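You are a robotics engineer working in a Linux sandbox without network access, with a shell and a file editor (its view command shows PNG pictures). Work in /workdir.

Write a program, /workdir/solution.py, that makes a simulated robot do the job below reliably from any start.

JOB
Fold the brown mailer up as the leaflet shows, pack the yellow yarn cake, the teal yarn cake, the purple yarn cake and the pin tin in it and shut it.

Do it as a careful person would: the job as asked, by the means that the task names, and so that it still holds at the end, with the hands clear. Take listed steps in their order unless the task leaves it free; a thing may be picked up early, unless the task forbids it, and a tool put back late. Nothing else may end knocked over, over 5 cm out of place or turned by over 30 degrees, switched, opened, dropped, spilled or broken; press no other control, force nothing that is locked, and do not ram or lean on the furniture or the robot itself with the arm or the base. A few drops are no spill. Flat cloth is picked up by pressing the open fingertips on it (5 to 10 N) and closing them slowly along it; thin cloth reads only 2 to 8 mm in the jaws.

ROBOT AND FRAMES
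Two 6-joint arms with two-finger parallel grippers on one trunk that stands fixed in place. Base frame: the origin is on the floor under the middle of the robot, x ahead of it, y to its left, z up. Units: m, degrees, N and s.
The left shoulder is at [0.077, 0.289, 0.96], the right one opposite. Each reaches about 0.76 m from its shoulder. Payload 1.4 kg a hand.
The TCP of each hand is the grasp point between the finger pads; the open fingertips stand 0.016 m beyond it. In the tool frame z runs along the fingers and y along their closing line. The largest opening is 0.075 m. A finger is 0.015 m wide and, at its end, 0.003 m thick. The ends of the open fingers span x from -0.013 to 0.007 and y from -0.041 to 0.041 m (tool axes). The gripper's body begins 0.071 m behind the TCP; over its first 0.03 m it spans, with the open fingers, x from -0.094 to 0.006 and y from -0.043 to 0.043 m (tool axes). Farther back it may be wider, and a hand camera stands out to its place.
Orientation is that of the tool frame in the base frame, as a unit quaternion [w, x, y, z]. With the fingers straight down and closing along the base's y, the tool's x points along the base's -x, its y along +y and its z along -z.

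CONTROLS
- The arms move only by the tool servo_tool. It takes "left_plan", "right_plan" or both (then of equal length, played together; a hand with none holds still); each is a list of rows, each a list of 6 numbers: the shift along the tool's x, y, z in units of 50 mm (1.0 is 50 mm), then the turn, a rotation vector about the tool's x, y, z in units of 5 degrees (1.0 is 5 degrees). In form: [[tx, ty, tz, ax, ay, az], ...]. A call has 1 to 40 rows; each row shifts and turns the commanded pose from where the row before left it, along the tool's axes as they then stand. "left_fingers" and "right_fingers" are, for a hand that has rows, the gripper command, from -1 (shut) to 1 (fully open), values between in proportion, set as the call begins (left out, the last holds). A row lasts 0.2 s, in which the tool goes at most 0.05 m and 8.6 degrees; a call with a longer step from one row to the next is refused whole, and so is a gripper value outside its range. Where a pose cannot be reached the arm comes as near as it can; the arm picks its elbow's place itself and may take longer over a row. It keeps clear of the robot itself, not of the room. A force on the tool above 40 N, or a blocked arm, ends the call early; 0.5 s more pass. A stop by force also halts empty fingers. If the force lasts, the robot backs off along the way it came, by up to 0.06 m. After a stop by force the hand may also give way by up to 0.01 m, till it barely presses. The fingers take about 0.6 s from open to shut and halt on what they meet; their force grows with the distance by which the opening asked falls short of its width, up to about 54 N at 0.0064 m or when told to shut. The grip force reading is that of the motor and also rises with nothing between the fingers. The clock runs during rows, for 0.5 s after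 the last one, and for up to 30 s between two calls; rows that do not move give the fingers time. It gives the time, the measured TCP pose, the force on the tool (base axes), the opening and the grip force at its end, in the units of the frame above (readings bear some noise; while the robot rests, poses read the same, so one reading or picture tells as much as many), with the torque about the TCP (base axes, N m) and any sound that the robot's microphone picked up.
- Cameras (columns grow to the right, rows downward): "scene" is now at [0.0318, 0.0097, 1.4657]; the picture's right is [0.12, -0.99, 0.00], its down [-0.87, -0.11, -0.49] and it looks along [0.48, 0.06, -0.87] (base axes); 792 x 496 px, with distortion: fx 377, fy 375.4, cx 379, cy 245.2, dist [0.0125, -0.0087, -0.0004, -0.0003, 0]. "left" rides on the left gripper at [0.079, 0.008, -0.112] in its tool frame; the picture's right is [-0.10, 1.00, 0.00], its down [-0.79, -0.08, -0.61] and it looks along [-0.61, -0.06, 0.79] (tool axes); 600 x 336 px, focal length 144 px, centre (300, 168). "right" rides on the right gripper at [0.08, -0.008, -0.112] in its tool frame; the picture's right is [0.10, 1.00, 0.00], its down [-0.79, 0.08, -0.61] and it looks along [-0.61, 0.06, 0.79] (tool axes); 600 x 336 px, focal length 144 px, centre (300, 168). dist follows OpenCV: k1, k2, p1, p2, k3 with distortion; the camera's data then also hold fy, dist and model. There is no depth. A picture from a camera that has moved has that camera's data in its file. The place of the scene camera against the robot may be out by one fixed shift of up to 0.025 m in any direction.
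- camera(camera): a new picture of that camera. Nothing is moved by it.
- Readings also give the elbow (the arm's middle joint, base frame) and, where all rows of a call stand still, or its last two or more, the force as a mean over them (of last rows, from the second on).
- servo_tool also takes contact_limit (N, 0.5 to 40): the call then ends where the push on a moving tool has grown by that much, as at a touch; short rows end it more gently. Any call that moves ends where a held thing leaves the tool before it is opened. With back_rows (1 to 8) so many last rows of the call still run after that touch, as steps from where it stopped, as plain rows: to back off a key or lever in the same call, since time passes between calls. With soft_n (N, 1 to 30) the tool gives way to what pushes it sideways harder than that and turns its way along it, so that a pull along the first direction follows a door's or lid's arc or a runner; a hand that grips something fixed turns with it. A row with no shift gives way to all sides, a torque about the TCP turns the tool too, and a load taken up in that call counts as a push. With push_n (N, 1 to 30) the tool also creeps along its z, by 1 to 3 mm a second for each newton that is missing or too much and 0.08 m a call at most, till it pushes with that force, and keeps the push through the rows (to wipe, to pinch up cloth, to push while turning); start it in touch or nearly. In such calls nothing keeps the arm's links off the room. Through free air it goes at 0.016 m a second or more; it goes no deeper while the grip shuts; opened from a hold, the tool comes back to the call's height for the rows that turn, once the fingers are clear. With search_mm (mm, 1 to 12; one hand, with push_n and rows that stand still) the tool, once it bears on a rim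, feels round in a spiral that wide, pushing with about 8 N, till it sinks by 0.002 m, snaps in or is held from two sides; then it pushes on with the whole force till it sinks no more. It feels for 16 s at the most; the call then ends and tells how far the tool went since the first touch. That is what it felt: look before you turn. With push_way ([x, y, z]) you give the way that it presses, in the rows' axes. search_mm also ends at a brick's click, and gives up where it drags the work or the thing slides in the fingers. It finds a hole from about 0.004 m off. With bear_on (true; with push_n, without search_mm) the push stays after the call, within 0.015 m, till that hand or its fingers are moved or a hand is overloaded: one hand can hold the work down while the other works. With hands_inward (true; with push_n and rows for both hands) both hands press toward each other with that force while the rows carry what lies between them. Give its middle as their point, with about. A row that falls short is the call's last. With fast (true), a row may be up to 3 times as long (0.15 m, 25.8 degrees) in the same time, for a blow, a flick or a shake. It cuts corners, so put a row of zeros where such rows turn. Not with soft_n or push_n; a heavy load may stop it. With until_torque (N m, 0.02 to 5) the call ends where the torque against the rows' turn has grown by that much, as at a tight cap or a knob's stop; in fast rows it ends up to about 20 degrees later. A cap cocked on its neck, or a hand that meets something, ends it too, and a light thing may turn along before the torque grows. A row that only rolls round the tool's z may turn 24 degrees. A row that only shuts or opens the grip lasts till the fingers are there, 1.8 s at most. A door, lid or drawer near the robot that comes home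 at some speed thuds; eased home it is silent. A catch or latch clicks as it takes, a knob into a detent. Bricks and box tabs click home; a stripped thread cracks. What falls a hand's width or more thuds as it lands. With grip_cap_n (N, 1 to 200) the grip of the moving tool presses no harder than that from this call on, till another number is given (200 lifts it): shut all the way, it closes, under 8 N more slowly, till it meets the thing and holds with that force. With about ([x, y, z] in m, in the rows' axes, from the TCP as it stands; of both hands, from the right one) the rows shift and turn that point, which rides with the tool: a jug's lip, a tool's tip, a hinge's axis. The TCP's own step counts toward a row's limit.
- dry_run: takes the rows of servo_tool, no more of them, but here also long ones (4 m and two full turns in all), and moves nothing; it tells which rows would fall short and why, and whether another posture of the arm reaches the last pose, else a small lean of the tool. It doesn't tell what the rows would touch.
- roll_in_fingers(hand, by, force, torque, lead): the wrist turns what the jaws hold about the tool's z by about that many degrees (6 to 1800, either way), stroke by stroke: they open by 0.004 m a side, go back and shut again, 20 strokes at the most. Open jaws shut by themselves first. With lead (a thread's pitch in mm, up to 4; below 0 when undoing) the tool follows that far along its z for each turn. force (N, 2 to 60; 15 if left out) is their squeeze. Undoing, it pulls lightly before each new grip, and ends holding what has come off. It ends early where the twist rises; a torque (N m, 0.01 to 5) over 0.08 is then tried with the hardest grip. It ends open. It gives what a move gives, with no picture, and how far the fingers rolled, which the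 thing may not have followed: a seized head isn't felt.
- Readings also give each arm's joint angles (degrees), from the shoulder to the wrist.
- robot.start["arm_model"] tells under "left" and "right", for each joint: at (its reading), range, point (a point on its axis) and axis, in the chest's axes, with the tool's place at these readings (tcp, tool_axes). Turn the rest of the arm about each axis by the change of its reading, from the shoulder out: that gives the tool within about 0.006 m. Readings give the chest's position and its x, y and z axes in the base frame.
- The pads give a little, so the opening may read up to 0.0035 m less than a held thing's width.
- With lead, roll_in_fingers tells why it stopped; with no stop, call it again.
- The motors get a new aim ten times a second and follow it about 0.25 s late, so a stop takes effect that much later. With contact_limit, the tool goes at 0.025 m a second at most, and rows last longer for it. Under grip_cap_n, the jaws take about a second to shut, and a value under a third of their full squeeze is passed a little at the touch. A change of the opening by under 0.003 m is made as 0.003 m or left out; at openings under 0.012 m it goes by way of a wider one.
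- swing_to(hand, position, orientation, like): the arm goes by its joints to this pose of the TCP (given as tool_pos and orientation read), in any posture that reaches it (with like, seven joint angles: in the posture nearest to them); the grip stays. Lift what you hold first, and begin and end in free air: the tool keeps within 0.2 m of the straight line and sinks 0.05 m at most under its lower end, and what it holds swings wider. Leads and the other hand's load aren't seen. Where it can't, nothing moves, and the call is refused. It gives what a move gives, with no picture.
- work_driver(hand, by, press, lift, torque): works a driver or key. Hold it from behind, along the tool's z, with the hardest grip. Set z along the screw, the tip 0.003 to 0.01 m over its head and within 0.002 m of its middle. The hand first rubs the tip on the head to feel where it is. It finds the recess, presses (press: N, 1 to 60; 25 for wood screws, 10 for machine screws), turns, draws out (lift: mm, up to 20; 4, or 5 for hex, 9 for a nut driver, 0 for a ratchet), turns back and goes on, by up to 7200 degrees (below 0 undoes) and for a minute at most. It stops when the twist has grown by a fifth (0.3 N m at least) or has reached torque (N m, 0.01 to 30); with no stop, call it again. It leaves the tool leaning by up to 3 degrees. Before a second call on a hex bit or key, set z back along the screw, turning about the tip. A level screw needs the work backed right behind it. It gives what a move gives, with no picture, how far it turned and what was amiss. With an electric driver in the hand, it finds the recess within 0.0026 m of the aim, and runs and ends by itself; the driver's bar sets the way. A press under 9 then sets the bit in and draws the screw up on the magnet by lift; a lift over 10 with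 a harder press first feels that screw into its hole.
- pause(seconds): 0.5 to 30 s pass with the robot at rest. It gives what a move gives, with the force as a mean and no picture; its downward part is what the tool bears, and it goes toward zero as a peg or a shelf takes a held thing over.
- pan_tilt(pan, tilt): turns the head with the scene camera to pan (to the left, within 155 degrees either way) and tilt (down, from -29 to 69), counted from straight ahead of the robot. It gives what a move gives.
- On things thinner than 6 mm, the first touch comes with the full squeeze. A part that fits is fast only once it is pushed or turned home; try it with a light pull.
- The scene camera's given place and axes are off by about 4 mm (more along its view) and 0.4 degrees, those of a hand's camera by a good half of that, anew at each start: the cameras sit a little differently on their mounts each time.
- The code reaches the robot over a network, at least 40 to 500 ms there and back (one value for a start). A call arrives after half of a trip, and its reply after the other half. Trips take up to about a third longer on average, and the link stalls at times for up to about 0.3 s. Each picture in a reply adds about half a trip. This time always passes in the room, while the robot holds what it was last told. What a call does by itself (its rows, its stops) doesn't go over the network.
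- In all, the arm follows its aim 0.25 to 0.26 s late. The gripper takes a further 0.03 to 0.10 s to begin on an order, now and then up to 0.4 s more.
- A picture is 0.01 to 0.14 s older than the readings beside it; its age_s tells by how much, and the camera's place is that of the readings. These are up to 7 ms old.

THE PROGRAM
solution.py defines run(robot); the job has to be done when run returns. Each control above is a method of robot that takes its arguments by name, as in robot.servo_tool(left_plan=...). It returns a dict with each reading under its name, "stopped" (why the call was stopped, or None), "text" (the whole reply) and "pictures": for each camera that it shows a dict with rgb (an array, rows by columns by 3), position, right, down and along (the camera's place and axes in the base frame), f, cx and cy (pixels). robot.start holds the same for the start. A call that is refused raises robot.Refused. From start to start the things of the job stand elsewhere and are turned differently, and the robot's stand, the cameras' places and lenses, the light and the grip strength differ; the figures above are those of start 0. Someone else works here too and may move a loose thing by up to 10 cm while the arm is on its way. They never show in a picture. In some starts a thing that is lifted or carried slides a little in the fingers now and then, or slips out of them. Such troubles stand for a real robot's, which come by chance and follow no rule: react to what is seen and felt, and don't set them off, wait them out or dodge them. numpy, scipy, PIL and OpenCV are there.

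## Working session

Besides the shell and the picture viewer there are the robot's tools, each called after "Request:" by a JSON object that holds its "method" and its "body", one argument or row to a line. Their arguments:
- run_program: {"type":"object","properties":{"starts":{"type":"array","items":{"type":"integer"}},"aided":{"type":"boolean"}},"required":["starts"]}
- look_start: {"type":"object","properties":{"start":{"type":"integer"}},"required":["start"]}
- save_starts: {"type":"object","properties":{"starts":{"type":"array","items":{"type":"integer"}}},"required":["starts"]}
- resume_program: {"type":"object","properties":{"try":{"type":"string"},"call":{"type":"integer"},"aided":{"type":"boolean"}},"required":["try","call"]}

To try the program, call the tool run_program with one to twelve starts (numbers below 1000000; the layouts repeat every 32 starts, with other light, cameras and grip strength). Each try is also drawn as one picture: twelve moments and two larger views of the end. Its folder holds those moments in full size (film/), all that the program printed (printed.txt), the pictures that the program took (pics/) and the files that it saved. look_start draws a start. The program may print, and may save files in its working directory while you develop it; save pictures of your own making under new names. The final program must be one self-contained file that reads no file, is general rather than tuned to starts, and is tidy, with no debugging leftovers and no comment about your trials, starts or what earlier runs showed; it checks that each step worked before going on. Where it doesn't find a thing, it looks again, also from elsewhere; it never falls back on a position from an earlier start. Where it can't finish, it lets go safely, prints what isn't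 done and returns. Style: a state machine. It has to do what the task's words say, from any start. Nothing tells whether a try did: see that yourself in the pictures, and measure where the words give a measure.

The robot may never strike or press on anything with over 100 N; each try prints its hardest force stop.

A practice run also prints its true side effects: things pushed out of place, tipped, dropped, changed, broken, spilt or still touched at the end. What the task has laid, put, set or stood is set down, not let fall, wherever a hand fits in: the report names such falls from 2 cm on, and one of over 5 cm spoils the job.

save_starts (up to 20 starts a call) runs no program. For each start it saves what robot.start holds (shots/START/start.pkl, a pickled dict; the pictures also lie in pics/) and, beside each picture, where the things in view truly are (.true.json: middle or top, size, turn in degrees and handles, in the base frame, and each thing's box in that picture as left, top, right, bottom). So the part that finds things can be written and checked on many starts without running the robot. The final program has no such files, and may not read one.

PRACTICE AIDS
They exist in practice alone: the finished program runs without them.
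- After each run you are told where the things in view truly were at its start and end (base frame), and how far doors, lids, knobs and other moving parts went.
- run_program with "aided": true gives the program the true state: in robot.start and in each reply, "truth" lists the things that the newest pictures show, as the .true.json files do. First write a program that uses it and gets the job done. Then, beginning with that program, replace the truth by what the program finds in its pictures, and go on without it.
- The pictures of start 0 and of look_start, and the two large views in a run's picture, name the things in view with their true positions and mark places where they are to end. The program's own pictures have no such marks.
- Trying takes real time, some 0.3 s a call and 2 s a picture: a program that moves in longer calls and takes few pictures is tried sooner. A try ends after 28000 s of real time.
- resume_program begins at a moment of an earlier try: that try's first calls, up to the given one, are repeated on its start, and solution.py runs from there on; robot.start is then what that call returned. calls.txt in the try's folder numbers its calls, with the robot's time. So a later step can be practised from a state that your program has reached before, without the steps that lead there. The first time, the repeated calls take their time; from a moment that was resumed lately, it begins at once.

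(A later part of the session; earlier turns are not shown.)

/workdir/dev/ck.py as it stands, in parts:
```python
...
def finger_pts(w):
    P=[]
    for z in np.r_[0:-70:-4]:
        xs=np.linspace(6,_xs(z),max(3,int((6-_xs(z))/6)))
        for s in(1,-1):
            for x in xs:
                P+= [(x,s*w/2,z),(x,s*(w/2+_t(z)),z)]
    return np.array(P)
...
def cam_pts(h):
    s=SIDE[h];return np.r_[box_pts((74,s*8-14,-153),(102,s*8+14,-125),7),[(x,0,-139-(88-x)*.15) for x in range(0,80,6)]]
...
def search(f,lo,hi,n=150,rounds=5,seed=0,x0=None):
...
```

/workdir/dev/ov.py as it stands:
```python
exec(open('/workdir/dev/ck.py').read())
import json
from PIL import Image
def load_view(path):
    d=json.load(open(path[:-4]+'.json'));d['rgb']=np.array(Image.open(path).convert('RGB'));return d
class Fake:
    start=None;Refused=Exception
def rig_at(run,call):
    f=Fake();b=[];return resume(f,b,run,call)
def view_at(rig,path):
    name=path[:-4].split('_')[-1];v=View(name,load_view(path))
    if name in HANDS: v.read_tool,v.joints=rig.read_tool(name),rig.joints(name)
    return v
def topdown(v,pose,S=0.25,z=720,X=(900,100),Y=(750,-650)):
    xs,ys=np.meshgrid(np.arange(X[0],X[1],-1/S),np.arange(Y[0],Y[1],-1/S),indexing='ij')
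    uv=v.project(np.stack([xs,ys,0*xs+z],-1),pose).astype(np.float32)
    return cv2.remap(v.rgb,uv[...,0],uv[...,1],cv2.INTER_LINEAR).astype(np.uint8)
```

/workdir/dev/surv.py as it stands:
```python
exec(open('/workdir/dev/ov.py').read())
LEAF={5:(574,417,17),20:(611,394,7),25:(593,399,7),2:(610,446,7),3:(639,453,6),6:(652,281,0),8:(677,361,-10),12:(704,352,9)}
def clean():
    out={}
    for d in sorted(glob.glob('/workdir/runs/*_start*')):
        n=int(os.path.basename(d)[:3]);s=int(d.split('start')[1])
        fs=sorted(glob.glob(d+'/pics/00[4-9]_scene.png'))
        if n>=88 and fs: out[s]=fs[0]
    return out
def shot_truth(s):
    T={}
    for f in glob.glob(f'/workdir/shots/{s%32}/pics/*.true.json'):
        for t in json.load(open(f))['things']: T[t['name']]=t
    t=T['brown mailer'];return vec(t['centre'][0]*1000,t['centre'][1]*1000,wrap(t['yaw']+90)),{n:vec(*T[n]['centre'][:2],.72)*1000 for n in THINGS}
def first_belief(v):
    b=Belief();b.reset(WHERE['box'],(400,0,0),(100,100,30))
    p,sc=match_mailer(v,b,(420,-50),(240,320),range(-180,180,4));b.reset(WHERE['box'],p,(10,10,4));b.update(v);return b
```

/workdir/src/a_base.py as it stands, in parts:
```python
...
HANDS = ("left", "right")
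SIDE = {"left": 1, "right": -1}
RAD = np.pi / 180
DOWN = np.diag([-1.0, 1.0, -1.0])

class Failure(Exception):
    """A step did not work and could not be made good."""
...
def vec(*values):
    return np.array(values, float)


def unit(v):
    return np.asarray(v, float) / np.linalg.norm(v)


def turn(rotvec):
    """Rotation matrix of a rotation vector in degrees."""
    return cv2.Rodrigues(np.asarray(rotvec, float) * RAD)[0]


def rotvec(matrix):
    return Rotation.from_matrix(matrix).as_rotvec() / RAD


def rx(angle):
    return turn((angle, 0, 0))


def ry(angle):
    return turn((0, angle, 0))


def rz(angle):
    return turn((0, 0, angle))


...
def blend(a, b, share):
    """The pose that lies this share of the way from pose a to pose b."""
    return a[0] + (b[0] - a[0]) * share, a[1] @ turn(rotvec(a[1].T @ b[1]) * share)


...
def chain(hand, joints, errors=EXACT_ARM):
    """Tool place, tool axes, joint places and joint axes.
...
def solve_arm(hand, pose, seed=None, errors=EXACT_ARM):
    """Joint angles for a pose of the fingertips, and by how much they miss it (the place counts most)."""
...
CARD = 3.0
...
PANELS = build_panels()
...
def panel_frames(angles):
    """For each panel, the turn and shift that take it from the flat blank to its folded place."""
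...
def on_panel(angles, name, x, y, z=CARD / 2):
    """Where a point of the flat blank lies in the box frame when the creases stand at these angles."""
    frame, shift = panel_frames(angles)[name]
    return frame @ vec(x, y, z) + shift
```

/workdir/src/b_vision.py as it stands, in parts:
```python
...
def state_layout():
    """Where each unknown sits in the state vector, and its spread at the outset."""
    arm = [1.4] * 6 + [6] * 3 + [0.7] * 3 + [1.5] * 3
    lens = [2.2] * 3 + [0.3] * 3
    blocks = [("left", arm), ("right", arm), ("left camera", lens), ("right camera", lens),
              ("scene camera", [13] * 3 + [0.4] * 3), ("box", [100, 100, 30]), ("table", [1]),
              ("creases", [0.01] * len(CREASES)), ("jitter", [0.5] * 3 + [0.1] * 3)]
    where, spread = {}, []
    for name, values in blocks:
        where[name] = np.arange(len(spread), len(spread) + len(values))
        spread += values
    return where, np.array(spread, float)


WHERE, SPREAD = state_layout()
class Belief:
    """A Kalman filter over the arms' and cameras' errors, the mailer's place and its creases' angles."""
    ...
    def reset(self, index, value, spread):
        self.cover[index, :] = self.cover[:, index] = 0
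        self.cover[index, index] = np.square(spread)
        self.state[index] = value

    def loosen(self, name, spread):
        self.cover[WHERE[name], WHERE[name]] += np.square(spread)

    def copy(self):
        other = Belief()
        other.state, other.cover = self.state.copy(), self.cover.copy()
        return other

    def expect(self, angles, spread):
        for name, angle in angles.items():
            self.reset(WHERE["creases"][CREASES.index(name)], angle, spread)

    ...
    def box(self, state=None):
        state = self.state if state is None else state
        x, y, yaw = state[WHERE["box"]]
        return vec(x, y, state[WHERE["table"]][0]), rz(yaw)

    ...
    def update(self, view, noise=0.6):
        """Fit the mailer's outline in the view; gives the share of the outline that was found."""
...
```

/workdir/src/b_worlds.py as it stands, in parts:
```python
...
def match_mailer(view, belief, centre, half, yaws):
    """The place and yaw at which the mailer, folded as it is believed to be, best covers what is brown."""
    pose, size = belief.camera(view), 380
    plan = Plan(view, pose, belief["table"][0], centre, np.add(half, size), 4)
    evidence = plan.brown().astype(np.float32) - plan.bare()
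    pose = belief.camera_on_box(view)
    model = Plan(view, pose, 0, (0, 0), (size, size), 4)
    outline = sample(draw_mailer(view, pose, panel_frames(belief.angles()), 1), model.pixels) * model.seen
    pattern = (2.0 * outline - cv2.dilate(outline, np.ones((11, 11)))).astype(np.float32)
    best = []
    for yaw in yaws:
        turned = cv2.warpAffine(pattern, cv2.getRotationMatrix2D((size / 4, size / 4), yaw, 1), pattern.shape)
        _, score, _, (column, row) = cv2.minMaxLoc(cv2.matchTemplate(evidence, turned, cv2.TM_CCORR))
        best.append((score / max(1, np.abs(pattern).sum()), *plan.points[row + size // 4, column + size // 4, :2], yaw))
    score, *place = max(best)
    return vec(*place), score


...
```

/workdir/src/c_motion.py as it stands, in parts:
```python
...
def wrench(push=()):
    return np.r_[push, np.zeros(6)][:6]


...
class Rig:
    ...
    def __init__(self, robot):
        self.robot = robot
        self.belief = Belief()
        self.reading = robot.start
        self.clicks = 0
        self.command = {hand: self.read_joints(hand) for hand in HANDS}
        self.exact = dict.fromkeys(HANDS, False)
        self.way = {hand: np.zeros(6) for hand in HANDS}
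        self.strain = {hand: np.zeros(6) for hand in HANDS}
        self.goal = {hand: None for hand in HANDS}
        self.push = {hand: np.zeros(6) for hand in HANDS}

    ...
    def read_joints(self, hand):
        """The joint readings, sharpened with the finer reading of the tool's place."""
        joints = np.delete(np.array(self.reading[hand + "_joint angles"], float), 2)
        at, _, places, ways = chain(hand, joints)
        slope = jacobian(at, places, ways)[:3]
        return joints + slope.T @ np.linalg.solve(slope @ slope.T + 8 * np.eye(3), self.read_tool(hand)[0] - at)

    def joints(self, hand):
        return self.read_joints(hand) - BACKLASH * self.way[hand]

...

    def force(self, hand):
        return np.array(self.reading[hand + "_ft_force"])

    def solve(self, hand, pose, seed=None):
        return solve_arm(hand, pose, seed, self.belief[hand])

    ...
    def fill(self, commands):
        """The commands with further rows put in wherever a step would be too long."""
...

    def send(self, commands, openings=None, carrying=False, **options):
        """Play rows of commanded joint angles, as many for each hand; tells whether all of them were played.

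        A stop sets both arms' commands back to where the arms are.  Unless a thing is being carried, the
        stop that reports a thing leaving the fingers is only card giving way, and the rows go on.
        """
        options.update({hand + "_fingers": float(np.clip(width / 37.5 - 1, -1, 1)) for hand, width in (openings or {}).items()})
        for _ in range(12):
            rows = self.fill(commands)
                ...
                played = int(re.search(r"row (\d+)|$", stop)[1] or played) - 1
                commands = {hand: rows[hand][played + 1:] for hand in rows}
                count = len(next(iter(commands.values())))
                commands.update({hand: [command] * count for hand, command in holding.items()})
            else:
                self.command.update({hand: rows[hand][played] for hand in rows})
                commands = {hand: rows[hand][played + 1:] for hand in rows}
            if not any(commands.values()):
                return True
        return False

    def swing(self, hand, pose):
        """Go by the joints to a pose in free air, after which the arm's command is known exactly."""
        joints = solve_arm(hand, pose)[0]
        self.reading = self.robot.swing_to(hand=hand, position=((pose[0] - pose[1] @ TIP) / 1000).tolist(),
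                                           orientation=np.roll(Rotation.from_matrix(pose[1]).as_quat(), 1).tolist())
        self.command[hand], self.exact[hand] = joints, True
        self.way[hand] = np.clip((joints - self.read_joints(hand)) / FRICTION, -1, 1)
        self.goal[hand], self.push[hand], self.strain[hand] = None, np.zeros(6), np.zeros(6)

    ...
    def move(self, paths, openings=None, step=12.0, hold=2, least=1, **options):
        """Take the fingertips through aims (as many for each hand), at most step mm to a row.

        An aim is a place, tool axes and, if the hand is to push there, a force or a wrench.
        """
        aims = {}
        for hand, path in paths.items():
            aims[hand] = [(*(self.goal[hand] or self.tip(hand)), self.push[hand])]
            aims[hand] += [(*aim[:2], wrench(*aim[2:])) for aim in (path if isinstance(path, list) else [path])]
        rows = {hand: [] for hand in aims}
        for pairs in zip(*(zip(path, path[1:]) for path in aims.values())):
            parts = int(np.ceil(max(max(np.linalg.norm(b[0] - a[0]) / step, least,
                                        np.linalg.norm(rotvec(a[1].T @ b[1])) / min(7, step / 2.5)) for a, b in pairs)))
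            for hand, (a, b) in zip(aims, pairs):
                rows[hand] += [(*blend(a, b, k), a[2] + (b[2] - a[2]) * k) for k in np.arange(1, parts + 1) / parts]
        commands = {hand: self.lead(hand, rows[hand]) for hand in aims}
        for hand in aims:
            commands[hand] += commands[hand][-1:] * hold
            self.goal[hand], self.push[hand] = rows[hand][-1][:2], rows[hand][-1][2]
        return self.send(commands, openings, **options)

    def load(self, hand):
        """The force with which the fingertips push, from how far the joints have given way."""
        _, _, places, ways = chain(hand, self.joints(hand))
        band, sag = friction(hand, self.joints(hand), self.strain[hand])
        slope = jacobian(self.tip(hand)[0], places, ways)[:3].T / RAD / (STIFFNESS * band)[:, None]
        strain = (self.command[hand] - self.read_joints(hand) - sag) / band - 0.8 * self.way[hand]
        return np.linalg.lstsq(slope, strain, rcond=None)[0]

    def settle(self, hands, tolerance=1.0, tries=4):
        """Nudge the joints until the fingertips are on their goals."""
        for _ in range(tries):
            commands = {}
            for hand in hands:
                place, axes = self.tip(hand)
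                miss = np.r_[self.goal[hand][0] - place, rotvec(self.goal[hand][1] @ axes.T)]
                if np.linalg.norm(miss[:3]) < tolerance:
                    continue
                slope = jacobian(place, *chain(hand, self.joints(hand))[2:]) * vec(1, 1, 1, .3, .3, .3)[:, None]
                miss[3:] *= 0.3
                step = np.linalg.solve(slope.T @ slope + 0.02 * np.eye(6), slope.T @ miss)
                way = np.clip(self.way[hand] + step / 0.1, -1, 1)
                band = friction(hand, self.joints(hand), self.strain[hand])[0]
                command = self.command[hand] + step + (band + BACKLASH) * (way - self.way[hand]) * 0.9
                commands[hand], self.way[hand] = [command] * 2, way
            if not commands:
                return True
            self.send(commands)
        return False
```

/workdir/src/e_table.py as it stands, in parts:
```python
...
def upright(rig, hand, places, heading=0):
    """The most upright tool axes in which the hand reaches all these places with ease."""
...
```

```bash
cd /workdir; mkdir -p old && cp src/*.py old/; python3 - <<'E'
s=open('src/b_vision.py').read()
s=s.replace("arm = [1.4] * 6 + [6] * 3 + [0.7] * 3 + [1.5] * 3","arm = [1.2, 1.2, 1.2, 2.5, 1.8, 2.0] + [10, 6, 5] + [0.8] * 3 + [1.8] * 3")
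open('src/b_vision.py','w').write(s)

s=open('src/c_motion.py').read()
a=s.index('    def send(');b=s.index('    def swing(')
s=s[:a]+'''    def send(self, commands, openings=None, **options):
        """Play rows of commanded joint angles, as many for each hand.

        A stop sets both arms' commands back to where the arms are.  Unless a thing is being carried, the
        stop that reports a thing leaving the fingers is only card giving way, and the rows go on.
        """
        options.update({hand + "_fingers": float(np.clip(width / 37.5 - 1, -1, 1))
                        for hand, width in (openings or {}).items()})
        for _ in range(12):
            rows = self.fill(commands)
            for hand in rows:
                poses = [chain(hand, joints)[:2] for joints in rows[hand][:41]]
                options[hand + "_plan"] = [np.r_[a[1].T @ (b[0] - a[0]) / 50, rotvec(a[1].T @ b[1]) / 5].tolist()
                                           for a, b in zip(poses, poses[1:])]
            self.reading = self.robot.servo_tool(**options)
            self.clicks += self.reading["text"].count("click")
            stop, played = self.reading["stopped"], len(poses) - 1
            holding = {hand: self.command[hand] for hand in HANDS if stop and hand not in rows and self.push[hand].any()}
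            self.command.update({hand: rows[hand][played] for hand in rows})
            for hand in HANDS if stop else rows if "out of reach" in self.reading["text"] else ():
                self.command[hand], self.exact[hand] = self.read_joints(hand), False
            if stop and (self.carried or "left the tool" not in stop):
                raise Failure(stop)
            if stop:
                played = int(re.search(r"row (\\d+)|$", stop)[1] or played) - 1
            commands = {hand: rows[hand][played + 1:] for hand in rows}
            count = len(next(iter(commands.values())))
            if not count:
                return
            commands.update({hand: [command] * count for hand, command in holding.items()})
        raise Failure("the arms were stopped again and again")

'''+s[b:]
s=s.replace("        return self.send(commands, openings, **options)","        self.send(commands, openings, **options)")
s=s.replace("        self.clicks = 0\n","        self.clicks = 0\n        self.carried = None\n")
a=s.index('    def load(');b=s.index('    def settle(')
open('dev/load.txt','w').write(s[a:b])
s=s[:a]+'''    def miss(self, hand):
        """From the fingertips to their goal."""
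        return self.goal[hand][0] - self.tip(hand)[0]

'''+s[b:]
s=s.replace('''                return True
            self.send(commands)
        return False''','''                return
            self.send(commands)''')
a=s.index('    def force(');b=s.index('    def solve(')
s=s[:a]+s[b:]
open('src/c_motion.py','w').write(s)
E
cat > src/d_hands.py <<'E'


# ---------------------------------------------------------------- ways of using the hands

def stance(hand, lean=0, toward=0, heading=0):
    """Tool axes in the box frame.

    The hand leans towards the robot (toward = 0) or its own side (90).  The fingers close from left
    to right (heading = 0) or from front to back (90, their broad side turned to the other hand).
    """
    mirror = np.diag([1.0, -SIDE[hand], 1.0])
    return mirror @ rz(toward) @ ry(-lean) @ rz(heading - toward) @ mirror @ DOWN


def sided(hand, x, y, z):
    """A point or direction, its y counted towards the hand's own side."""
    return vec(x, SIDE[hand] * y, z)


def above(pose, height):
    return pose[0] + UP * height, pose[1]


def touching(point, normal, axes, opening=0, finger=None):
    """The pose in which a fingertip just touches a surface at this point.

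    Of open fingers it is the one that lies in the direction given as finger.
    """
    x, y, _ = axes.T @ normal
    if finger is None:
        return point + normal * (6.5 * abs(x) + 3 * abs(y)), axes
    closing = axes[:, 1] * np.sign(axes[:, 1] @ finger)
    return point + normal * (6.5 * abs(x) + 1.5 * abs(y)) - closing * (opening / 2 + 1.5), axes


def placed(rig, aims):
    """Aims in the box frame, turned into the base frame."""
    origin, frame = rig.belief.box()
    return [(origin + frame @ place, frame @ axes, (wrench(*push).reshape(2, 3) @ frame.T).ravel())
            for place, axes, *push in (aims if isinstance(aims, list) else [aims])]


def work(rig, hand, aims, opening=None, **options):
    """Move one hand through aims given in the box frame."""
    rig.move({hand: placed(rig, aims)}, None if opening is None else {hand: opening}, **options)


def reaches(rig, hand, poses):
    """Whether the hand gets to all these poses without stretching or folding its arm to the utmost."""
    return all(miss < 1 and 42 < joints[2] < 165 for joints, miss in (rig.solve(hand, pose) for pose in poses))


def parking(hand):
    return sided(hand, 270, 400, 950), DOWN


def park(rig, *hands):
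    """Take the hands aside, out of the head camera's way."""
    rig.move({hand: parking(hand) for hand in hands}, step=40, hold=0)
    for hand in hands:
        if not rig.exact[hand]:
            rig.swing(hand, parking(hand))


def lift_off(rig, hand, distance=70):
    """Take the push off and draw the fingers back the way they point."""
    place, axes = rig.goal[hand]
    rig.move({hand: [(place, axes), (place + UP * 8, axes), (place + unit(UP - axes[:, 2]) * distance, axes)]},
             step=15, least=2, hold=0)


def let_go(rig, hand, opening=30):
    """Take the push off, open the fingers, draw them back and park the hand."""
    rig.move({hand: rig.tip(hand)}, least=3, hold=1)
    rig.move({hand: rig.goal[hand]}, {hand: opening}, hold=3, grip_cap_n=200)
    lift_off(rig, hand)
    park(rig, hand)


def hold_down(rig, hand, x, y, axes):
    """Pin the card to the table with the shut fingertips."""
    pose = touching(sided(hand, x, y, CARD), UP, axes)
    work(rig, hand, above(pose, 25), 0, step=30)
    work(rig, hand, above(pose, 1), step=8, hold=1)
    work(rig, hand, (*pose, -18 * UP), least=4)


def pinch(rig, hand, approach, grip, opening, force, thickness=CARD):
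    """Lower the open fingers astride a wall and shut them on it."""
    work(rig, hand, approach, opening, step=30)
    work(rig, hand, grip, step=10)
    rig.settle([hand], 1.2, 3)
    work(rig, hand, grip, 0, hold=7, grip_cap_n=force)
    if not thickness / 2 < rig.width(hand) < thickness + 5:
        raise Failure(f"the {hand} hand did not get hold of the card")
E
cat > src/d_looks.py <<'E'


# ---------------------------------------------------------------- looking

GAZES = [((20, 110, 110), rz(-30)), ((70, 40, 60), ry(-25) @ rz(-70)), ((-20, 30, 55), rx(-30) @ rz(-90)),
         ((30, 140, 55), rx(-30)), ((60, 20, 55), rx(-25) @ ry(-20) @ rz(20)), ((-20, 60, 60), ry(15) @ rz(-20))]
HEAD_POSES = ((0, 62), (0, 50), (-22, 62), (22, 62))


def glances(rig):
    """Pictures of the head camera from one pose of the head after another; the first is its usual one."""
    for pan, tilt in HEAD_POSES:
        if rig.head != (pan, tilt):
            rig.reading, rig.head = rig.robot.pan_tilt(pan=pan, tilt=tilt), (pan, tilt)
        yield rig.view("scene")


def look(rig, *guesses, spread=10):
    """Find the mailer anew, since it may have been moved; each guess holds angles that creases may now have."""
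    for view in glances(rig):
        trials = []
        for guess in guesses or ({},):
            trials.append(rig.belief.copy())
            trials[-1].loosen("box", (3, 3, 1))
            trials[-1].loosen("creases", 1.5 * rig.creased)
            trials[-1].expect(guess, spread)
        *place, yaw = rig.belief["box"]
        match = match_mailer(view, trials[0], place, (140, 140), yaw + np.arange(-32, 33, 4))
        if np.any(np.abs(match - rig.belief["box"]) > (9, 9, 5)):
            for trial in trials[:]:
                trials.append(trial.copy())
                trials[-1].reset(WHERE["box"], match, (8, 8, 3))
        shares = [trial.update(view) for trial in trials]
        if max(shares) > 0.4:
            rig.belief = trials[np.argmax(shares)]
            return rig.belief.angles()
    raise Failure("the mailer is not to be seen")


def calibrate(rig, hand):
    """Look at the flat blank in several postures of the arm, which shows the arm's errors."""
    origin, frame = rig.belief.box()
    anchor, mirror = origin + frame @ vec(50, 0, 0) - vec(50, 0, 0), np.diag([1.0, SIDE[hand], 1.0])
    anchor[0] = np.clip(anchor[0], 330, 400)
    for _ in range(20):
        poses = [(anchor + mirror @ place, mirror @ axes @ mirror @ DOWN) for place, axes in GAZES]
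        if reaches(rig, hand, poses):
            break
        anchor += sided(hand, -3, 15, 0)
    fitted = 0
    for pose in poses:
        rig.move({hand: pose}, {hand: 0}, step=30, hold=3)
        view, trial = rig.view(hand), rig.belief.copy()
        if trial.update(view) > 0.45:
            rig.belief, fitted = trial, fitted + 1
    park(rig, hand)
    if fitted < 4:
        raise Failure(f"the {hand} hand's camera did not make out the blank")
E
cat > src/f_fold.py <<'E'


# ---------------------------------------------------------------- folding the tray

STOP = 140  # a crease that is held here for some seconds springs back to about square
STIFF = {"front": 3.1, "back": 3.1, "lid": 2.8, "tuck": 2.6, "ear": 0.8, "wing": 1.1}  # N mm for a degree


def spring(stiffness, angle, rest=0):
    """The torque (N mm) with which a crease resists at this angle: it yields beyond some ten degrees."""
    return stiffness * max(0, min(angle - rest, 0.42 * angle + 6))


def bend(angles, name, angle, x, y, axes, rest=0, extra=0, opening=0, finger=None):
    """The aim at which a fingertip, on the outside of a panel at (x, y), holds its crease at this angle."""
    frame, shift = panel_frames({**angles, name: angle})[name]
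    _, point, axis, _ = PANELS[name]
    radius = np.linalg.norm(np.cross(vec(x, y, CARD / 2) - point, axis))
    force = spring(STIFF[name.split()[-1]], angle, rest) / radius + extra
    return *touching(frame @ vec(x, y, 0) + shift, -frame[:, 2], axes, opening, finger), force * frame[:, 2]


def check_crease(rig, name, least, *guesses):
    """Look how far a crease stays folded; it has to be at least so far."""
    angle = look(rig, *({name: guess} for guess in guesses))[name]
    if angle < least:
        raise Failure(f"the {name} stands at {angle:.0f} degrees only")


def pry(rig, hand, crease, outward, length, axes, tilt):
    """Raise a flat flap a little: one finger pins the card behind its crease, the other levers its edge up."""
    hinge, span = np.cross(outward, UP), length + 14
    level, wide = -132 / span, min(75, span + 8)
    corner = UP * 6.5 * abs(axes[2, 0])
    closing = axes[:, 1] * np.sign(axes[:, 1] @ outward)

    def aim(height, angle, opening, down=0, inward=0, share=0):
        lever, behind = turn(hinge * angle), 16 if opening > span else 14
        place = crease + UP * (CARD + height) - outward * behind + lever @ (corner + closing * opening / 2)
        return place, lever @ axes, np.r_[-down * UP - inward * outward, np.cross(outward * span * share / 2, down * UP)]

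    work(rig, hand, aim(30, level, wide), wide, step=30)
    work(rig, hand, aim(6, level, wide), step=8)
    rig.settle([hand], 1, 3)
    work(rig, hand, [aim(0, level, wide, 4), aim(0, level, wide, 7)], step=3)
    press = 22 if length > 45 else 13
    work(rig, hand, aim(0, level, span, press, 2.5, 0.6), 0, least=4, hold=6, grip_cap_n=1 + 0.3 * press)
    if rig.width(hand) > length - 3:
        work(rig, hand, aim(0, level + 2, span, press, 2.5, 1), least=3, hold=0)
        work(rig, hand, aim(0, tilt, span, press, 2.5, 1), step=10, hold=6)
    work(rig, hand, aim(25, tilt - 5, span), rig.width(hand) + 4, step=10, grip_cap_n=200)


def pry_flap(rig, hand, name):
    """Lift a flap's edge off the table, so that a finger gets under it later."""
    crease, outward, length, axes, tilt, least = {
        "front": ((-54, 35, 0), (-1, 0, 0), 52.5, stance(hand, 8, 90, 90), 40, 23),
        "wing": ((168, 87.2, 0), (0, 1, 0), 43.8, stance(hand, 30), 30, 9),
        "inner": ((0, 158.1, 0), (0, 1, 0), 50.4, stance(hand), 42, 10)}[name.split()[-1]]
    pry(rig, hand, sided(hand, *crease), sided(hand, *outward), length, axes, tilt)
    lift_off(rig, hand, 40)
    park(rig, hand)
    rig.creased = True
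    check_crease(rig, name, least, tilt / 2, 0)


def raise_back(rig):
    """Scoop the lid up by its wing, which raises the back wall, and then crease that wall from behind."""
    hand, scoop = "right", stance("right", 62, 75, -15)

    def under(x, y, z):
        return touching(sided(hand, x, y, z), UP, scoop, 72, -UP)

    def lifted(angle, radius, y=64):
        return bend({}, "back", angle, 54 + radius, -y, ry(-min(0.5 * angle, 40)) @ scoop, opening=72, finger=-UP)

    def pushed(angle, radius=46, y=68, toward=90, extra=0):
        return bend({}, "back", angle, 54 + radius, -y, stance(hand, 52, toward, toward - 90), 50, extra)

    rest = rig.belief.angles()["back"]
    hold_down(rig, "left", -25, 30, stance("left", 42, 0, 90))
    if rest < 30:
        work(rig, hand, under(150, 165, 40), 72, step=30)
        work(rig, hand, under(150, 143, 0.5), step=10)
        work(rig, hand, [under(150, 110, 0.5), (*under(148, 64, 1.5), sided(hand, 0, -1.5, 0))], step=6)
        rising = (10, 92), (25, 85), (40, 78), (57, 70), (75, 65), (90, 62), (105, 62)
        work(rig, hand, [lifted(*stage) for stage in rising], step=8, hold=10)
        work(rig, hand, [lifted(75, 65), lifted(50, 70)[:2], lifted(35, 80)[:2], lifted(35, 80, 150)[:2]], step=12)
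    else:
        work(rig, hand, above(pushed(6, 95, 190, 80), 50), 0, step=30)
    work(rig, hand, pushed(6, 95, 160, 80), 0, step=12)
    work(rig, hand, [pushed(6, 95, toward=80), pushed(30, 65), pushed(55, 52)] +
         [pushed(angle) for angle in (75, 90, 105, 120, STOP)], step=10)
    work(rig, hand, pushed(STOP, extra=3), least=3, hold=30)
    work(rig, hand, [pushed(120), pushed(100)[:2], pushed(65)[:2], pushed(55, 60, 170)[:2]], step=12)
    lift_off(rig, hand)
    lift_off(rig, "left")
    park(rig, *HANDS)
    check_crease(rig, "back", 62, 75, 50, 25, 0)


def swing_front(rig):
    """Pinch the front wall and turn it about its crease, as far as the raised lid leaves room for the hand."""
    hand, rest = "right", rig.belief.angles()["front"]
    first = max(60, rest + 10)
    inward, up = ry(first) @ UP, ry(first) @ vec(-1, 0, 0)
    edge = on_panel({"front": rest}, "front", -106.5, -58)
    depth = min(22, (edge[2] - 11) / up[2])
    across = depth * np.tan((first - rest) * RAD)

    def gripping(angle):
        return on_panel({"front": angle}, "front", depth - 106.5, -58), ry(angle - 90) @ stance(hand, 35, 90, 90)

    around, axes = edge + inward * (across / 2 + 3) - up * depth, gripping(first)[1]
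    work(rig, hand, (around - axes[:, 2] * 55, axes), across + 24, step=30)
    work(rig, hand, (around, axes), step=8)
    rig.settle([hand], 2, 2)
    work(rig, hand, gripping(first), 0, least=4, hold=4, grip_cap_n=30)
    work(rig, hand, [(*gripping(angle), -UP) for angle in (80, 95, 108)], step=15, hold=20)
    work(rig, hand, [gripping(angle) for angle in (90, 65)], step=15, hold=0)
    work(rig, hand, gripping(63), 24, grip_cap_n=200)
    lift_off(rig, hand)
    park(rig, hand)
    check_crease(rig, "front", 48, 60, 30)


def crease_front(rig):
    """Press the front wall over to its stop from outside."""
    hand = "right"

    def pushed(angle, extra=0):
        axes = stance(hand, 45, np.interp(angle, (60, 100), (55, 90)), 90)
        return bend({}, "front", angle, -96, -32, axes, 55, extra)

    work(rig, hand, above(pushed(38), 50), 0, step=30)
    hold_down(rig, "left", 10, 25, stance("left", 42, 90, 90))
    work(rig, hand, pushed(38), step=10)
    work(rig, hand, [pushed(angle) for angle in (60, 80, 100, 120, STOP)], step=8)
    work(rig, hand, pushed(STOP, extra=10), least=3, hold=50)
    work(rig, hand, [pushed(120), pushed(100)[:2], pushed(72)[:2]], step=12)
    lift_off(rig, hand)
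    lift_off(rig, "left")
    park(rig, *HANDS)
    check_crease(rig, "front", 68, 80, 60)


def hold_front(rig, hand):
    """Pinch the front wall and press it on the table: that holds the mailer and keeps the wall upright."""
    def grip(angle):
        return on_panel({"front": angle}, "front", -84, SIDE[hand] * 38), ry(angle - 90) @ stance(hand, 35, 90, 90)

    first = grip(rig.belief.angles()["front"])
    pinch(rig, hand, above(first, 55), first, 28, 20)
    work(rig, hand, (*grip(87), -8 * UP), least=3)
    look(rig, {"front": 87}, spread=2)


EAR_STANCES = {"front": (vec(38, 55, 90), vec(48, 100, 90)), "back": (vec(56, 100, 10), vec(53, 55, -35))}
EAR_PATH = ((-28, 18), (0, 18), (30, 18), (60, 18), (90, 18), (112, 18), (STOP, 17), (115, 16), (95, 16), (62, 16))


def push_flap(rig, hand, approach, aims, settle=False):
    """Fold a small flap over with the shut fingertips: the last three aims let it spring back."""
    work(rig, hand, [approach, aims[0]], 0, step=25)
    work(rig, hand, aims[1:-3], step=8, hold=0)
    if settle:
        rig.settle([hand], 1.5, 3)
    rig.reading = rig.robot.pause(seconds=5)
    work(rig, hand, aims[-3:], step=8)
    lift_off(rig, hand)


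def fold_ears(rig, hand):
    """Fold both ears of one side in while the other hand holds the front wall."""
    hold_front(rig, OTHER[hand])
    for wall, way in (("back", 1), ("front", -1)):
        first, last = EAR_STANCES[wall]
        aims = [bend(rig.belief.angles(), f"{hand} {wall} ear", angle, way * (54 + height), SIDE[hand] * 133,
                     stance(hand, *first + (last - first) * np.clip(angle / 90, 0, 1)),
                     rest=0 if i < 7 else 80, extra=wall == "front" and angle == STOP)
                for i, (angle, height) in enumerate(EAR_PATH)]
        push_flap(rig, hand, (aims[0][0] - aims[0][1][:, 2] * 50, aims[0][1]), aims)
    park(rig, hand)
    let_go(rig, OTHER[hand])
    rig.belief.expect({"front": 80, "back": rig.belief.angles()["back"] - 2}, 5)
    rig.belief.expect({hand + " front ear": 92}, 4)
    check_crease(rig, hand + " back ear", 60, 82, 40, 0)


def rolled(hand, outer, roll):
    """The creases of a side: the outer wall's, and the two at its top, which share the roll."""
    rim = np.interp(roll, (25, 90), (0, 35))
    return {hand + " outer": outer, hand + " rim": rim, hand + " inner": roll - rim}


def side_aim(hand, outer, roll, radius, tilt, lean, opening, finger, force=0.8):
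    """The aim at which one fingertip holds the side so far rolled up, bearing on its inner wall."""
    frame, shift = panel_frames(rolled(hand, outer, roll))[hand + " inner"]
    axes = rx(-SIDE[hand] * tilt) @ stance(hand, lean)
    place = frame @ sided(hand, 0, 158.1 + radius, 0) + shift
    return *touching(place, -frame[:, 2], axes, opening, sided(hand, 0, finger, 0)), force * frame[:, 2]


def raise_side(rig, hand, most):
    """Scoop a side up until its outer wall stands; it sinks back about half way."""
    def under(y, z):
        return touching(sided(hand, 0, y, z), UP, rx(-SIDE[hand] * 62) @ stance(hand, 18), 60, -UP)

    rising = (10, 22, 18), (25, 28, 18), (45, 36, 20), (68, 46, 24), (most, 56, 28)
    hold_front(rig, OTHER[hand])
    work(rig, hand, under(228, 40), 60, step=30)
    work(rig, hand, under(222, 1.5), step=10)
    work(rig, hand, under(190, 1.5), step=6)
    work(rig, hand, [side_aim(hand, outer, roll, 30, 62, lean, 60, 1) for outer, roll, lean in rising], step=8, hold=20)
    work(rig, hand, [side_aim(hand, outer, roll, 30, 62, 28, 60, 1, 0) for outer, roll in ((68, 46), (50, 38), (30, 30))],
         step=10)
    lift_off(rig, hand)
    park(rig, hand)
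    let_go(rig, OTHER[hand])
    rig.belief.expect({"front": 80, hand + " inner": 23}, 5)
    check_crease(rig, hand + " outer", 32, 47, 20, 0)


def ear_grip(hand, back, ear=90):
    """The pose in which the fingers pinch a folded back ear."""
    name = hand + " back ear"
    frame, shift = panel_frames({"back": back, name: ear})[name]
    square = panel_frames({"back": 90, name: 90})[name][0]
    return frame @ sided(hand, 84, 123, CARD / 2) + shift, frame @ square.T @ stance(hand, 48)


def hold_back_ear(rig, hand):
    """Pinch a back ear, which lets the hand hold the mailer down and draw the back wall upright."""
    angles = rig.belief.angles()
    grip = ear_grip(hand, angles["back"], angles[hand + " back ear"])
    pinch(rig, hand, above(grip, 60), grip, 30, 20)
    work(rig, hand, (*ear_grip(hand, 78), -7 * UP), least=3)
    look(rig, {"back": 78, hand + " back ear": 90}, spread=2)


def hold_side(rig, hand):
    """Pinch a finished side wall and press it on the table."""
    grip = sided(hand, -13, 94.8, 40), stance(hand, 57)
    pinch(rig, hand, [(grip[0] + vec(-35, 0, 60), grip[1]), (grip[0] + vec(-10, 0, 30), grip[1])], grip, 30, 15, 10)
    work(rig, hand, (*grip, -7 * UP), least=3)
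    look(rig)


ROLL = [  # the outer wall's angle, the roll, the hand's tilt and lean, its opening
    [(40, 24, 50, 36, 48), (57, 24, 48, 38, 48), (75, 28, 42, 40, 48), (88, 45, 36, 42, 48), (89, 70, 30, 42, 48),
     (90, 92, 22, 42, 48), (90, 108, 15, 42, 48)],
    [(90, 130, 8, 42, 40)], [(90, 148, 3, 42, 31)]]


def twist_aim(hand, twist, down, torque):
    """The aim of a pinch on the doubled side wall that is turned inwards by this angle.

    The outer pad bears on the wall's top while the inner fingertip drags the inner wall down.
    """
    sine, cosine, thick = np.sin(twist * RAD), np.cos(twist * RAD), 9.8
    axes = rx(SIDE[hand] * twist) @ stance(hand, 38)
    depth = (22 + thick * sine) / cosine
    opening = thick * cosine + depth * sine
    place = sided(hand, 0, 99.7 - thick, 57.6 - depth) + sided(hand, 0, cosine, sine) * opening / 2
    return place, axes, vec(0, 0, -down, SIDE[hand] * torque, 0, 0)


def roll_side(rig, hand, first):
    """Roll an inner wall over the ears, pinch the doubled wall and twist it till the tabs click into the floor."""
    holder, clicks = OTHER[hand], rig.clicks
    (hold_back_ear if first else hold_side)(rig, holder)
    start = side_aim(hand, 25, 24, 37, 50, 36, 48, -1)[:2]
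    work(rig, hand, above(start, 60), 48, step=30)
    work(rig, hand, start, step=15)
    for stage in ROLL:
        work(rig, hand, [side_aim(hand, outer, roll, 37, tilt, lean, opening, -1, 2 if 40 < roll < 120 else 1)
                         for outer, roll, tilt, lean, opening in stage], stage[-1][4], step=8, hold=3)
        if first and stage is ROLL[0]:
            work(rig, holder, (*ear_grip(holder, 89), -7 * UP), least=3)
    work(rig, hand, twist_aim(hand, 5, 2, 0), 22, least=4, hold=3)
    work(rig, hand, twist_aim(hand, 5, 6, 400), 0, hold=8, grip_cap_n=200)
    let_go(rig, holder)
    twists = (10, 1000), (17, 1500), (24, 1800), (32, 2000)
    work(rig, hand, [twist_aim(hand, twist, 12, torque) for twist, torque in twists], least=3, hold=30)
    work(rig, hand, twist_aim(hand, 26, 6, 600), 0, least=4, hold=3, grip_cap_n=15)
    work(rig, hand, twist_aim(hand, 10, 2, 0), 0, least=4, hold=1)
    work(rig, hand, twist_aim(hand, 5, 0, 0), 34, least=3, hold=1, grip_cap_n=200)
    lift_off(rig, hand)
    park(rig, hand)
    square = {f"{hand} {name}": 90 for name in ("front ear", "back ear", "outer", "rim", "inner")}
    angles = look(rig, {**square, "front": 89, "back": 89}, {**square, **rolled(hand, 60, 100), "front": 80, "back": 72},
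                  spread=4)
    if rig.clicks == clicks or angles[hand + " outer"] < 78:
        raise Failure(f"the tabs of the {hand} wall did not click into the floor")
E
cat > src/h_lid.py <<'E'


# ---------------------------------------------------------------- the lid

TRAY = {"front": 90, "back": 90, **{f"{hand} {name}": 90 for hand in HANDS
                                    for name in ("front ear", "back ear", "outer", "rim", "inner")}}
WING_PATH = (-20, 0, 30, 60, 90, 120, 153, 120, 95, 62)
STRADDLE = 36  # the opening in which the fingers keep the tuck flap folded under the lid


def tuck_aim(hand, lid, tuck, tilt, opening, finger, rest, radius=33, lean=38):
    """The aim at which the front (-1) or rear (1) fingertip holds the tuck flap, pushing towards the lid's hinge."""
    corner = on_panel({**TRAY, "lid": lid, "tuck": tuck}, "tuck", 211.5 + radius, 0, 0)
    axes = ry(-tilt) @ stance(hand, lean, 90, 90)
    place = corner + 6.5 * axes[:, 0] * np.sign(axes[2, 0]) - ry(-tilt)[:, 0] * finger * opening / 2
    push = spring(STIFF["tuck"], tuck, rest) / (radius * np.sin(max(tuck, 40) * RAD)) * unit(vec(54, 0, 54.6) - corner)
    return place + sided(hand, 0, 10, 0), axes, push + ry(-lid) @ vec(-spring(STIFF["lid"], lid) / 100, 0, 0)


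def tuck_pinch(hand, lid, tuck, opening=CARD):
    return tuck_aim(hand, lid, tuck, min(lid + tuck, 76), opening, 1, 0, 24, 46)


def pinch_tuck(rig, hand):
    angles = rig.belief.angles()
    grip = tuck_pinch(hand, angles["back"] + angles["lid"] - 90, angles["tuck"])[:2]
    pinch(rig, hand, above(grip, 50), grip, 40, 200)


def fold_wing(rig, hand):
    """Fold a wing of the upright lid forward while the other hand holds the lid by its tuck flap."""
    holder = OTHER[hand]
    pinch_tuck(rig, holder)
    work(rig, holder, (*tuck_pinch(holder, 0, 0)[:2], -6 * UP), least=3)
    first, last = vec(56, 88, 0), vec(53, 55, -35)
    aims = [bend(TRAY, hand + " wing", angle, 170, SIDE[hand] * 123,
                 stance(hand, *first + (last - first) * np.clip(angle / 90, 0, 1)), rest=0 if i < 7 else 80)
            for i, angle in enumerate(WING_PATH)]
    push_flap(rig, hand, (aims[0][0] + sided(hand, 0, 35, 0), aims[0][1]), aims, settle=True)
    park(rig, hand)
    let_go(rig, holder)
    check_crease(rig, hand + " wing", 80, 88, 60, 20)


def crease_tuck(rig, hand):
    """Turn the pinched flap as far as the wrist goes, then ease the pinch and press on with the upper finger."""
    hold_side(rig, OTHER[hand])
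    pinch_tuck(rig, hand)
    work(rig, hand, [(*tuck_pinch(hand, 1, tuck)[:2], vec(spring(STIFF["tuck"], tuck) / 104, 0, -2))
                     for tuck in (0, 30, 55, 75)], step=12)
    for tuck, opening in ((78, 3), (82, 8), (87, 14), (93, 21), (100, 28)):
        work(rig, hand, tuck_pinch(hand, 3, tuck, opening), opening if opening > CARD else 0, least=2, hold=1)
    work(rig, hand, tuck_pinch(hand, 3, 110, 28), step=6, hold=30)
    work(rig, hand, [tuck_aim(hand, 3, tuck, 76, 28, 1, 62, 24, 46) for tuck in (90, 70, 55)], step=8)
    place, axes = rig.goal[hand]
    rig.move({hand: [(place - axes[:, 2] * 50, axes), (place - axes[:, 2] * 50 + UP * 45, axes)]}, step=15)
    park(rig, hand)
    let_go(rig, OTHER[hand])
    check_crease(rig, "tuck", 50, 62, 30, 0)


def lid_aim(hand, lid, tilt, force):
    """The aim at which the rear fingertip presses the lid down."""
    corner = on_panel({**TRAY, "lid": lid}, "lid", 181, SIDE[hand] * 10, 0)
    axes = ry(-tilt) @ stance(hand, 38, 90, 90)
    return corner + 6.5 * axes[:, 0] * np.sign(axes[2, 0]) - ry(-tilt)[:, 0] * STRADDLE / 2, axes, -force * UP


def shut_lid(rig, hand):
    """Roll the tuck flap under between the fingers, lower it behind the front wall and press the lid home."""
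    hold_side(rig, OTHER[hand])
    first = tuck_aim(hand, 0, 50, -10, 46, -1, 62)
    work(rig, hand, above(first, 60), 46, step=30)
    work(rig, hand, first, step=8)
    rig.settle([hand], 1, 3)
    for lid, tuck, tilt in ((6, 65, -12), (7, 80, -14), (7, 97, -17), (8, 114, -20)):
        work(rig, hand, tuck_aim(hand, lid, tuck, tilt, 46, -1, 62), step=6)
    last = tuck_aim(hand, 9, 116, -20, STRADDLE, -1, 62)
    work(rig, hand, last, STRADDLE, hold=3)
    work(rig, hand, (*last[:2], -UP), least=3)
    let_go(rig, OTHER[hand])
    for lid in (25, 40, 55, 65, 74):
        work(rig, hand, (*tuck_aim(hand, lid, 118, lid - 31, STRADDLE, -1, 62)[:2], -1.5 * UP), step=8)
    for lid, tilt, force in ((75, 30, 1.5), (78, 15, 1.5), (84, 0, 2), (90, 0, 3), (91, 0, 8)):
        work(rig, hand, lid_aim(hand, lid, tilt, force), STRADDLE + 5, step=8)
    rig.reading = rig.robot.pause(seconds=8)
    work(rig, hand, lid_aim(hand, 90, 0, 0), least=3)
    lift_off(rig, hand)
    park(rig, hand)
    check_crease(rig, "lid", 84, 90, 65, 40, 15)
E
python3 - <<'E'
s=open('/workdir/src/a_base.py').read()
s=s.replace('RAD = np.pi / 180\n','OTHER = {"left": "right", "right": "left"}\nRAD = np.pi / 180\nUP = np.array([0.0, 0.0, 1.0])\n')
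open('/workdir/src/a_base.py','w').write(s)
s=open('/workdir/src/c_motion.py').read()
s=s.replace("        self.carried = None\n","        self.head = None\n        self.creased = False\n        self.carried = None\n")
open('/workdir/src/c_motion.py','w').write(s)
s=open('/workdir/src/b_worlds.py').read()
s=s.replace("    score, *place = max(best)\n    return vec(*place), score\n","    return vec(*max(best)[1:])\n").replace("score / max(1, np.abs(pattern).sum())","score")
open('/workdir/src/b_worlds.py','w').write(s)
s=open('/workdir/dev/surv.py').read().replace("p,sc=match","p=match")
open('/workdir/dev/surv.py','w').write(s)
E
cat > dev/rec.py <<'E'
# records the hands' poses of the whole fold on a perfect robot
exec(open('/workdir/dev/surv.py').read())
class Rec:
    def __init__(s,place=(390,-20,0)):
        s.belief=Belief();s.belief.reset(WHERE['box'],place,0);s.goal={h:parking(h) for h in HANDS};s.w={h:0 for h in HANDS}
        s.log=[];s.exact={h:True for h in HANDS};s.clicks=0;s.robot=s;s.stage='';s.creased=False;s.carried=None
    def pause(s,**k): s.clicks+=1
    def tip(s,h): return s.goal[h]
    def width(s,h): return s.w[h] or (52 if 'pry' in s.stage else 5.5)
    def settle(s,*a,**k): pass
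    def miss(s,h): return np.zeros(3)
    def solve(s,h,p,seed=None): return solve_arm(h,p,seed)
    def move(s,paths,openings=None,**k):
        s.w.update(openings or {});s.clicks+=1
        for h,P in paths.items():
            for a in (P if isinstance(P,list) else [P]):
                n=int(np.linalg.norm(a[0]-s.goal[h][0])/12+np.linalg.norm(rotvec(a[1].T@s.goal[h][1]))/10)+1
                for i in range(n): s.log.append((s.stage,h,blend(s.goal[h],a[:2],(i+1)/n),s.width(h) if s.w[h] else 0,s.belief.angles(),s.goal[OTHER[h]]))
                s.goal[h]=a[:2]
def look(rig,*g,spread=0):
    if g: rig.belief.expect(g[0],1)
    return rig.belief.angles()
def check_crease(rig,name,least,*g): rig.belief.expect({name:max(g[0],least+3)},1)
FOLD=[(pry_flap,'right','front'),(pry_flap,'right','right wing'),(pry_flap,'right','right inner'),(pry_flap,'left','left inner'),(raise_back,),(swing_front,),(crease_front,),
(fold_ears,'right'),(fold_ears,'left'),(raise_side,'left',76),(raise_side,'right',88),(roll_side,'right',True),(roll_side,'left',False),(fold_wing,'left'),(fold_wing,'right'),(crease_tuck,'left'),(shut_lid,'left')]
def record(place):
    r=Rec(place)
    for f,*a in FOLD: r.stage=' '.join([f.__name__]+[str(x) for x in a[-1:] if f is pry_flap]+[str(x) for x in a[:1] if f is not pry_flap]);f(r,*a)
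    return r
E
cat > /tmp/a.py <<'E'
exec(open('/workdir/dev/rec.py').read())
r=record((390,-20,0));o=vec(390,-20,720)
from collections import defaultdict
low=defaultdict(list);far=defaultdict(list)
for st,h,(p,R),w,ang,oth in r.log:
    P=np.r_[finger_pts(w),BODY,cam_pts(h)]@R.T+p-o
    low[st,h].append(P[P[:,2]<36]);far[st,h].append(P)
for k in low:
    L=np.concatenate(low[k]);F=np.concatenate(far[k]);u=F[:,0]-.7*F[:,2]
    s=''
    if k[1]=='left':
        s=[int(u[F[:,1]>y].max()) for y in (0,60,100,140,180,220,260)]
    print(k,(L.min(0)[:2].astype(int),L.max(0)[:2].astype(int)) if len(L) else '',s)
im=np.full((700,1000,3),255,np.uint8)
for k in low:
    for x,y,z in np.concatenate(low[k]): cv2.circle(im,(int(500-y),int(450-x)),0,(255,0,0) if k[0].startswith(('pry','raise_back')) else (0,0,255),-1)
for n,(p,c,a,ol) in PANELS.items(): cv2.polylines(im,[np.int32(np.c_[500-ol[:,1],450-ol[:,0]])],True,(0,150,0),1)
Image.fromarray(im[150:650,100:900]).save('dev/m.png')
E
python3 /tmp/a.py | sed 's/array//g'
```

```text
('pry_flap front', 'right') (([-123,  -47]), ([-15,  -8])) 
('pry_flap right wing', 'right') (([ 142, -150]), ([178, -50])) 
('pry_flap right inner', 'right') (([  -6, -224]), ([  37, -116])) 
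('pry_flap left inner', 'left') (([ -6, 116]), ([ 37, 224])) [61, 61, 52, 44, 44, 44, -3]
('raise_back', 'left') (([-114,  -64]), ([-22,  44])) [-27, -60, -85, -110, -134, -158, -178]
('raise_back', 'right') (([  17, -283]), ([229, -61])) 
('swing_front', 'right') (([-141,  -97]), ([-39, -49])) 
('crease_front', 'right') (([-109,  -51]), ([-21, -24])) 
('crease_front', 'left') (([-1, 19]), ([ 32, 184])) [18, 18, 9, 9, 9, -44, -99]
('fold_ears right', 'left') (([-79,  32]), ([-36,  49])) [-57, -71, -89, -89, -89, -140, -185]
('fold_ears right', 'right') (([ -96, -279]), ([195, -63])) 
('fold_ears left', 'right') (([-79, -49]), ([-36, -32])) 
('fold_ears left', 'left') (([-96,  63]), ([195, 279])) [181, 181, 181, 181, 181, 171, 159]
('raise_side left', 'right') (([-79, -49]), ([-36, -32])) 
('raise_side left', 'left') (([-37, 178]), ([ 67, 314])) [46, 46, 46, 46, 46, 46, 46]
('raise_side right', 'left') (([-79,  32]), ([-36,  49])) [-57, -71, -89, -89, -89, -140, -185]
('raise_side right', 'right') (([ -37, -314]), ([  67, -178])) 
('roll_side right', 'left') (([13, 74]), ([ 34, 117])) [16, 16, 16, -9, -72, -99, -120]
('roll_side right', 'right') (([ -47, -271]), ([  8, -66])) 
('roll_side left', 'right') (([-190, -116]), ([-16, -76])) 
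('roll_side left', 'left') (([-47,  66]), ([  8, 271])) [-4, -4, -4, -4, -4, -6, -12]
('fold_wing left', 'right')  
('fold_wing left', 'left')  [81, 81, 81, 81, 81, 81, 69]
('fold_wing right', 'left')  [-48, -57, -61, -61, -71, -133, -182]
('fold_wing right', 'right')  
('crease_tuck left', 'right') (([-190, -116]), ([-16, -76])) 
('crease_tuck left', 'left')  [-48, -57, -61, -61, -71, -151, -182]
('shut_lid left', 'right') (([-190, -116]), ([-16, -76])) 
('shut_lid left', 'left')  [-23, -26, -48, -48, -110, -162, -170]
```

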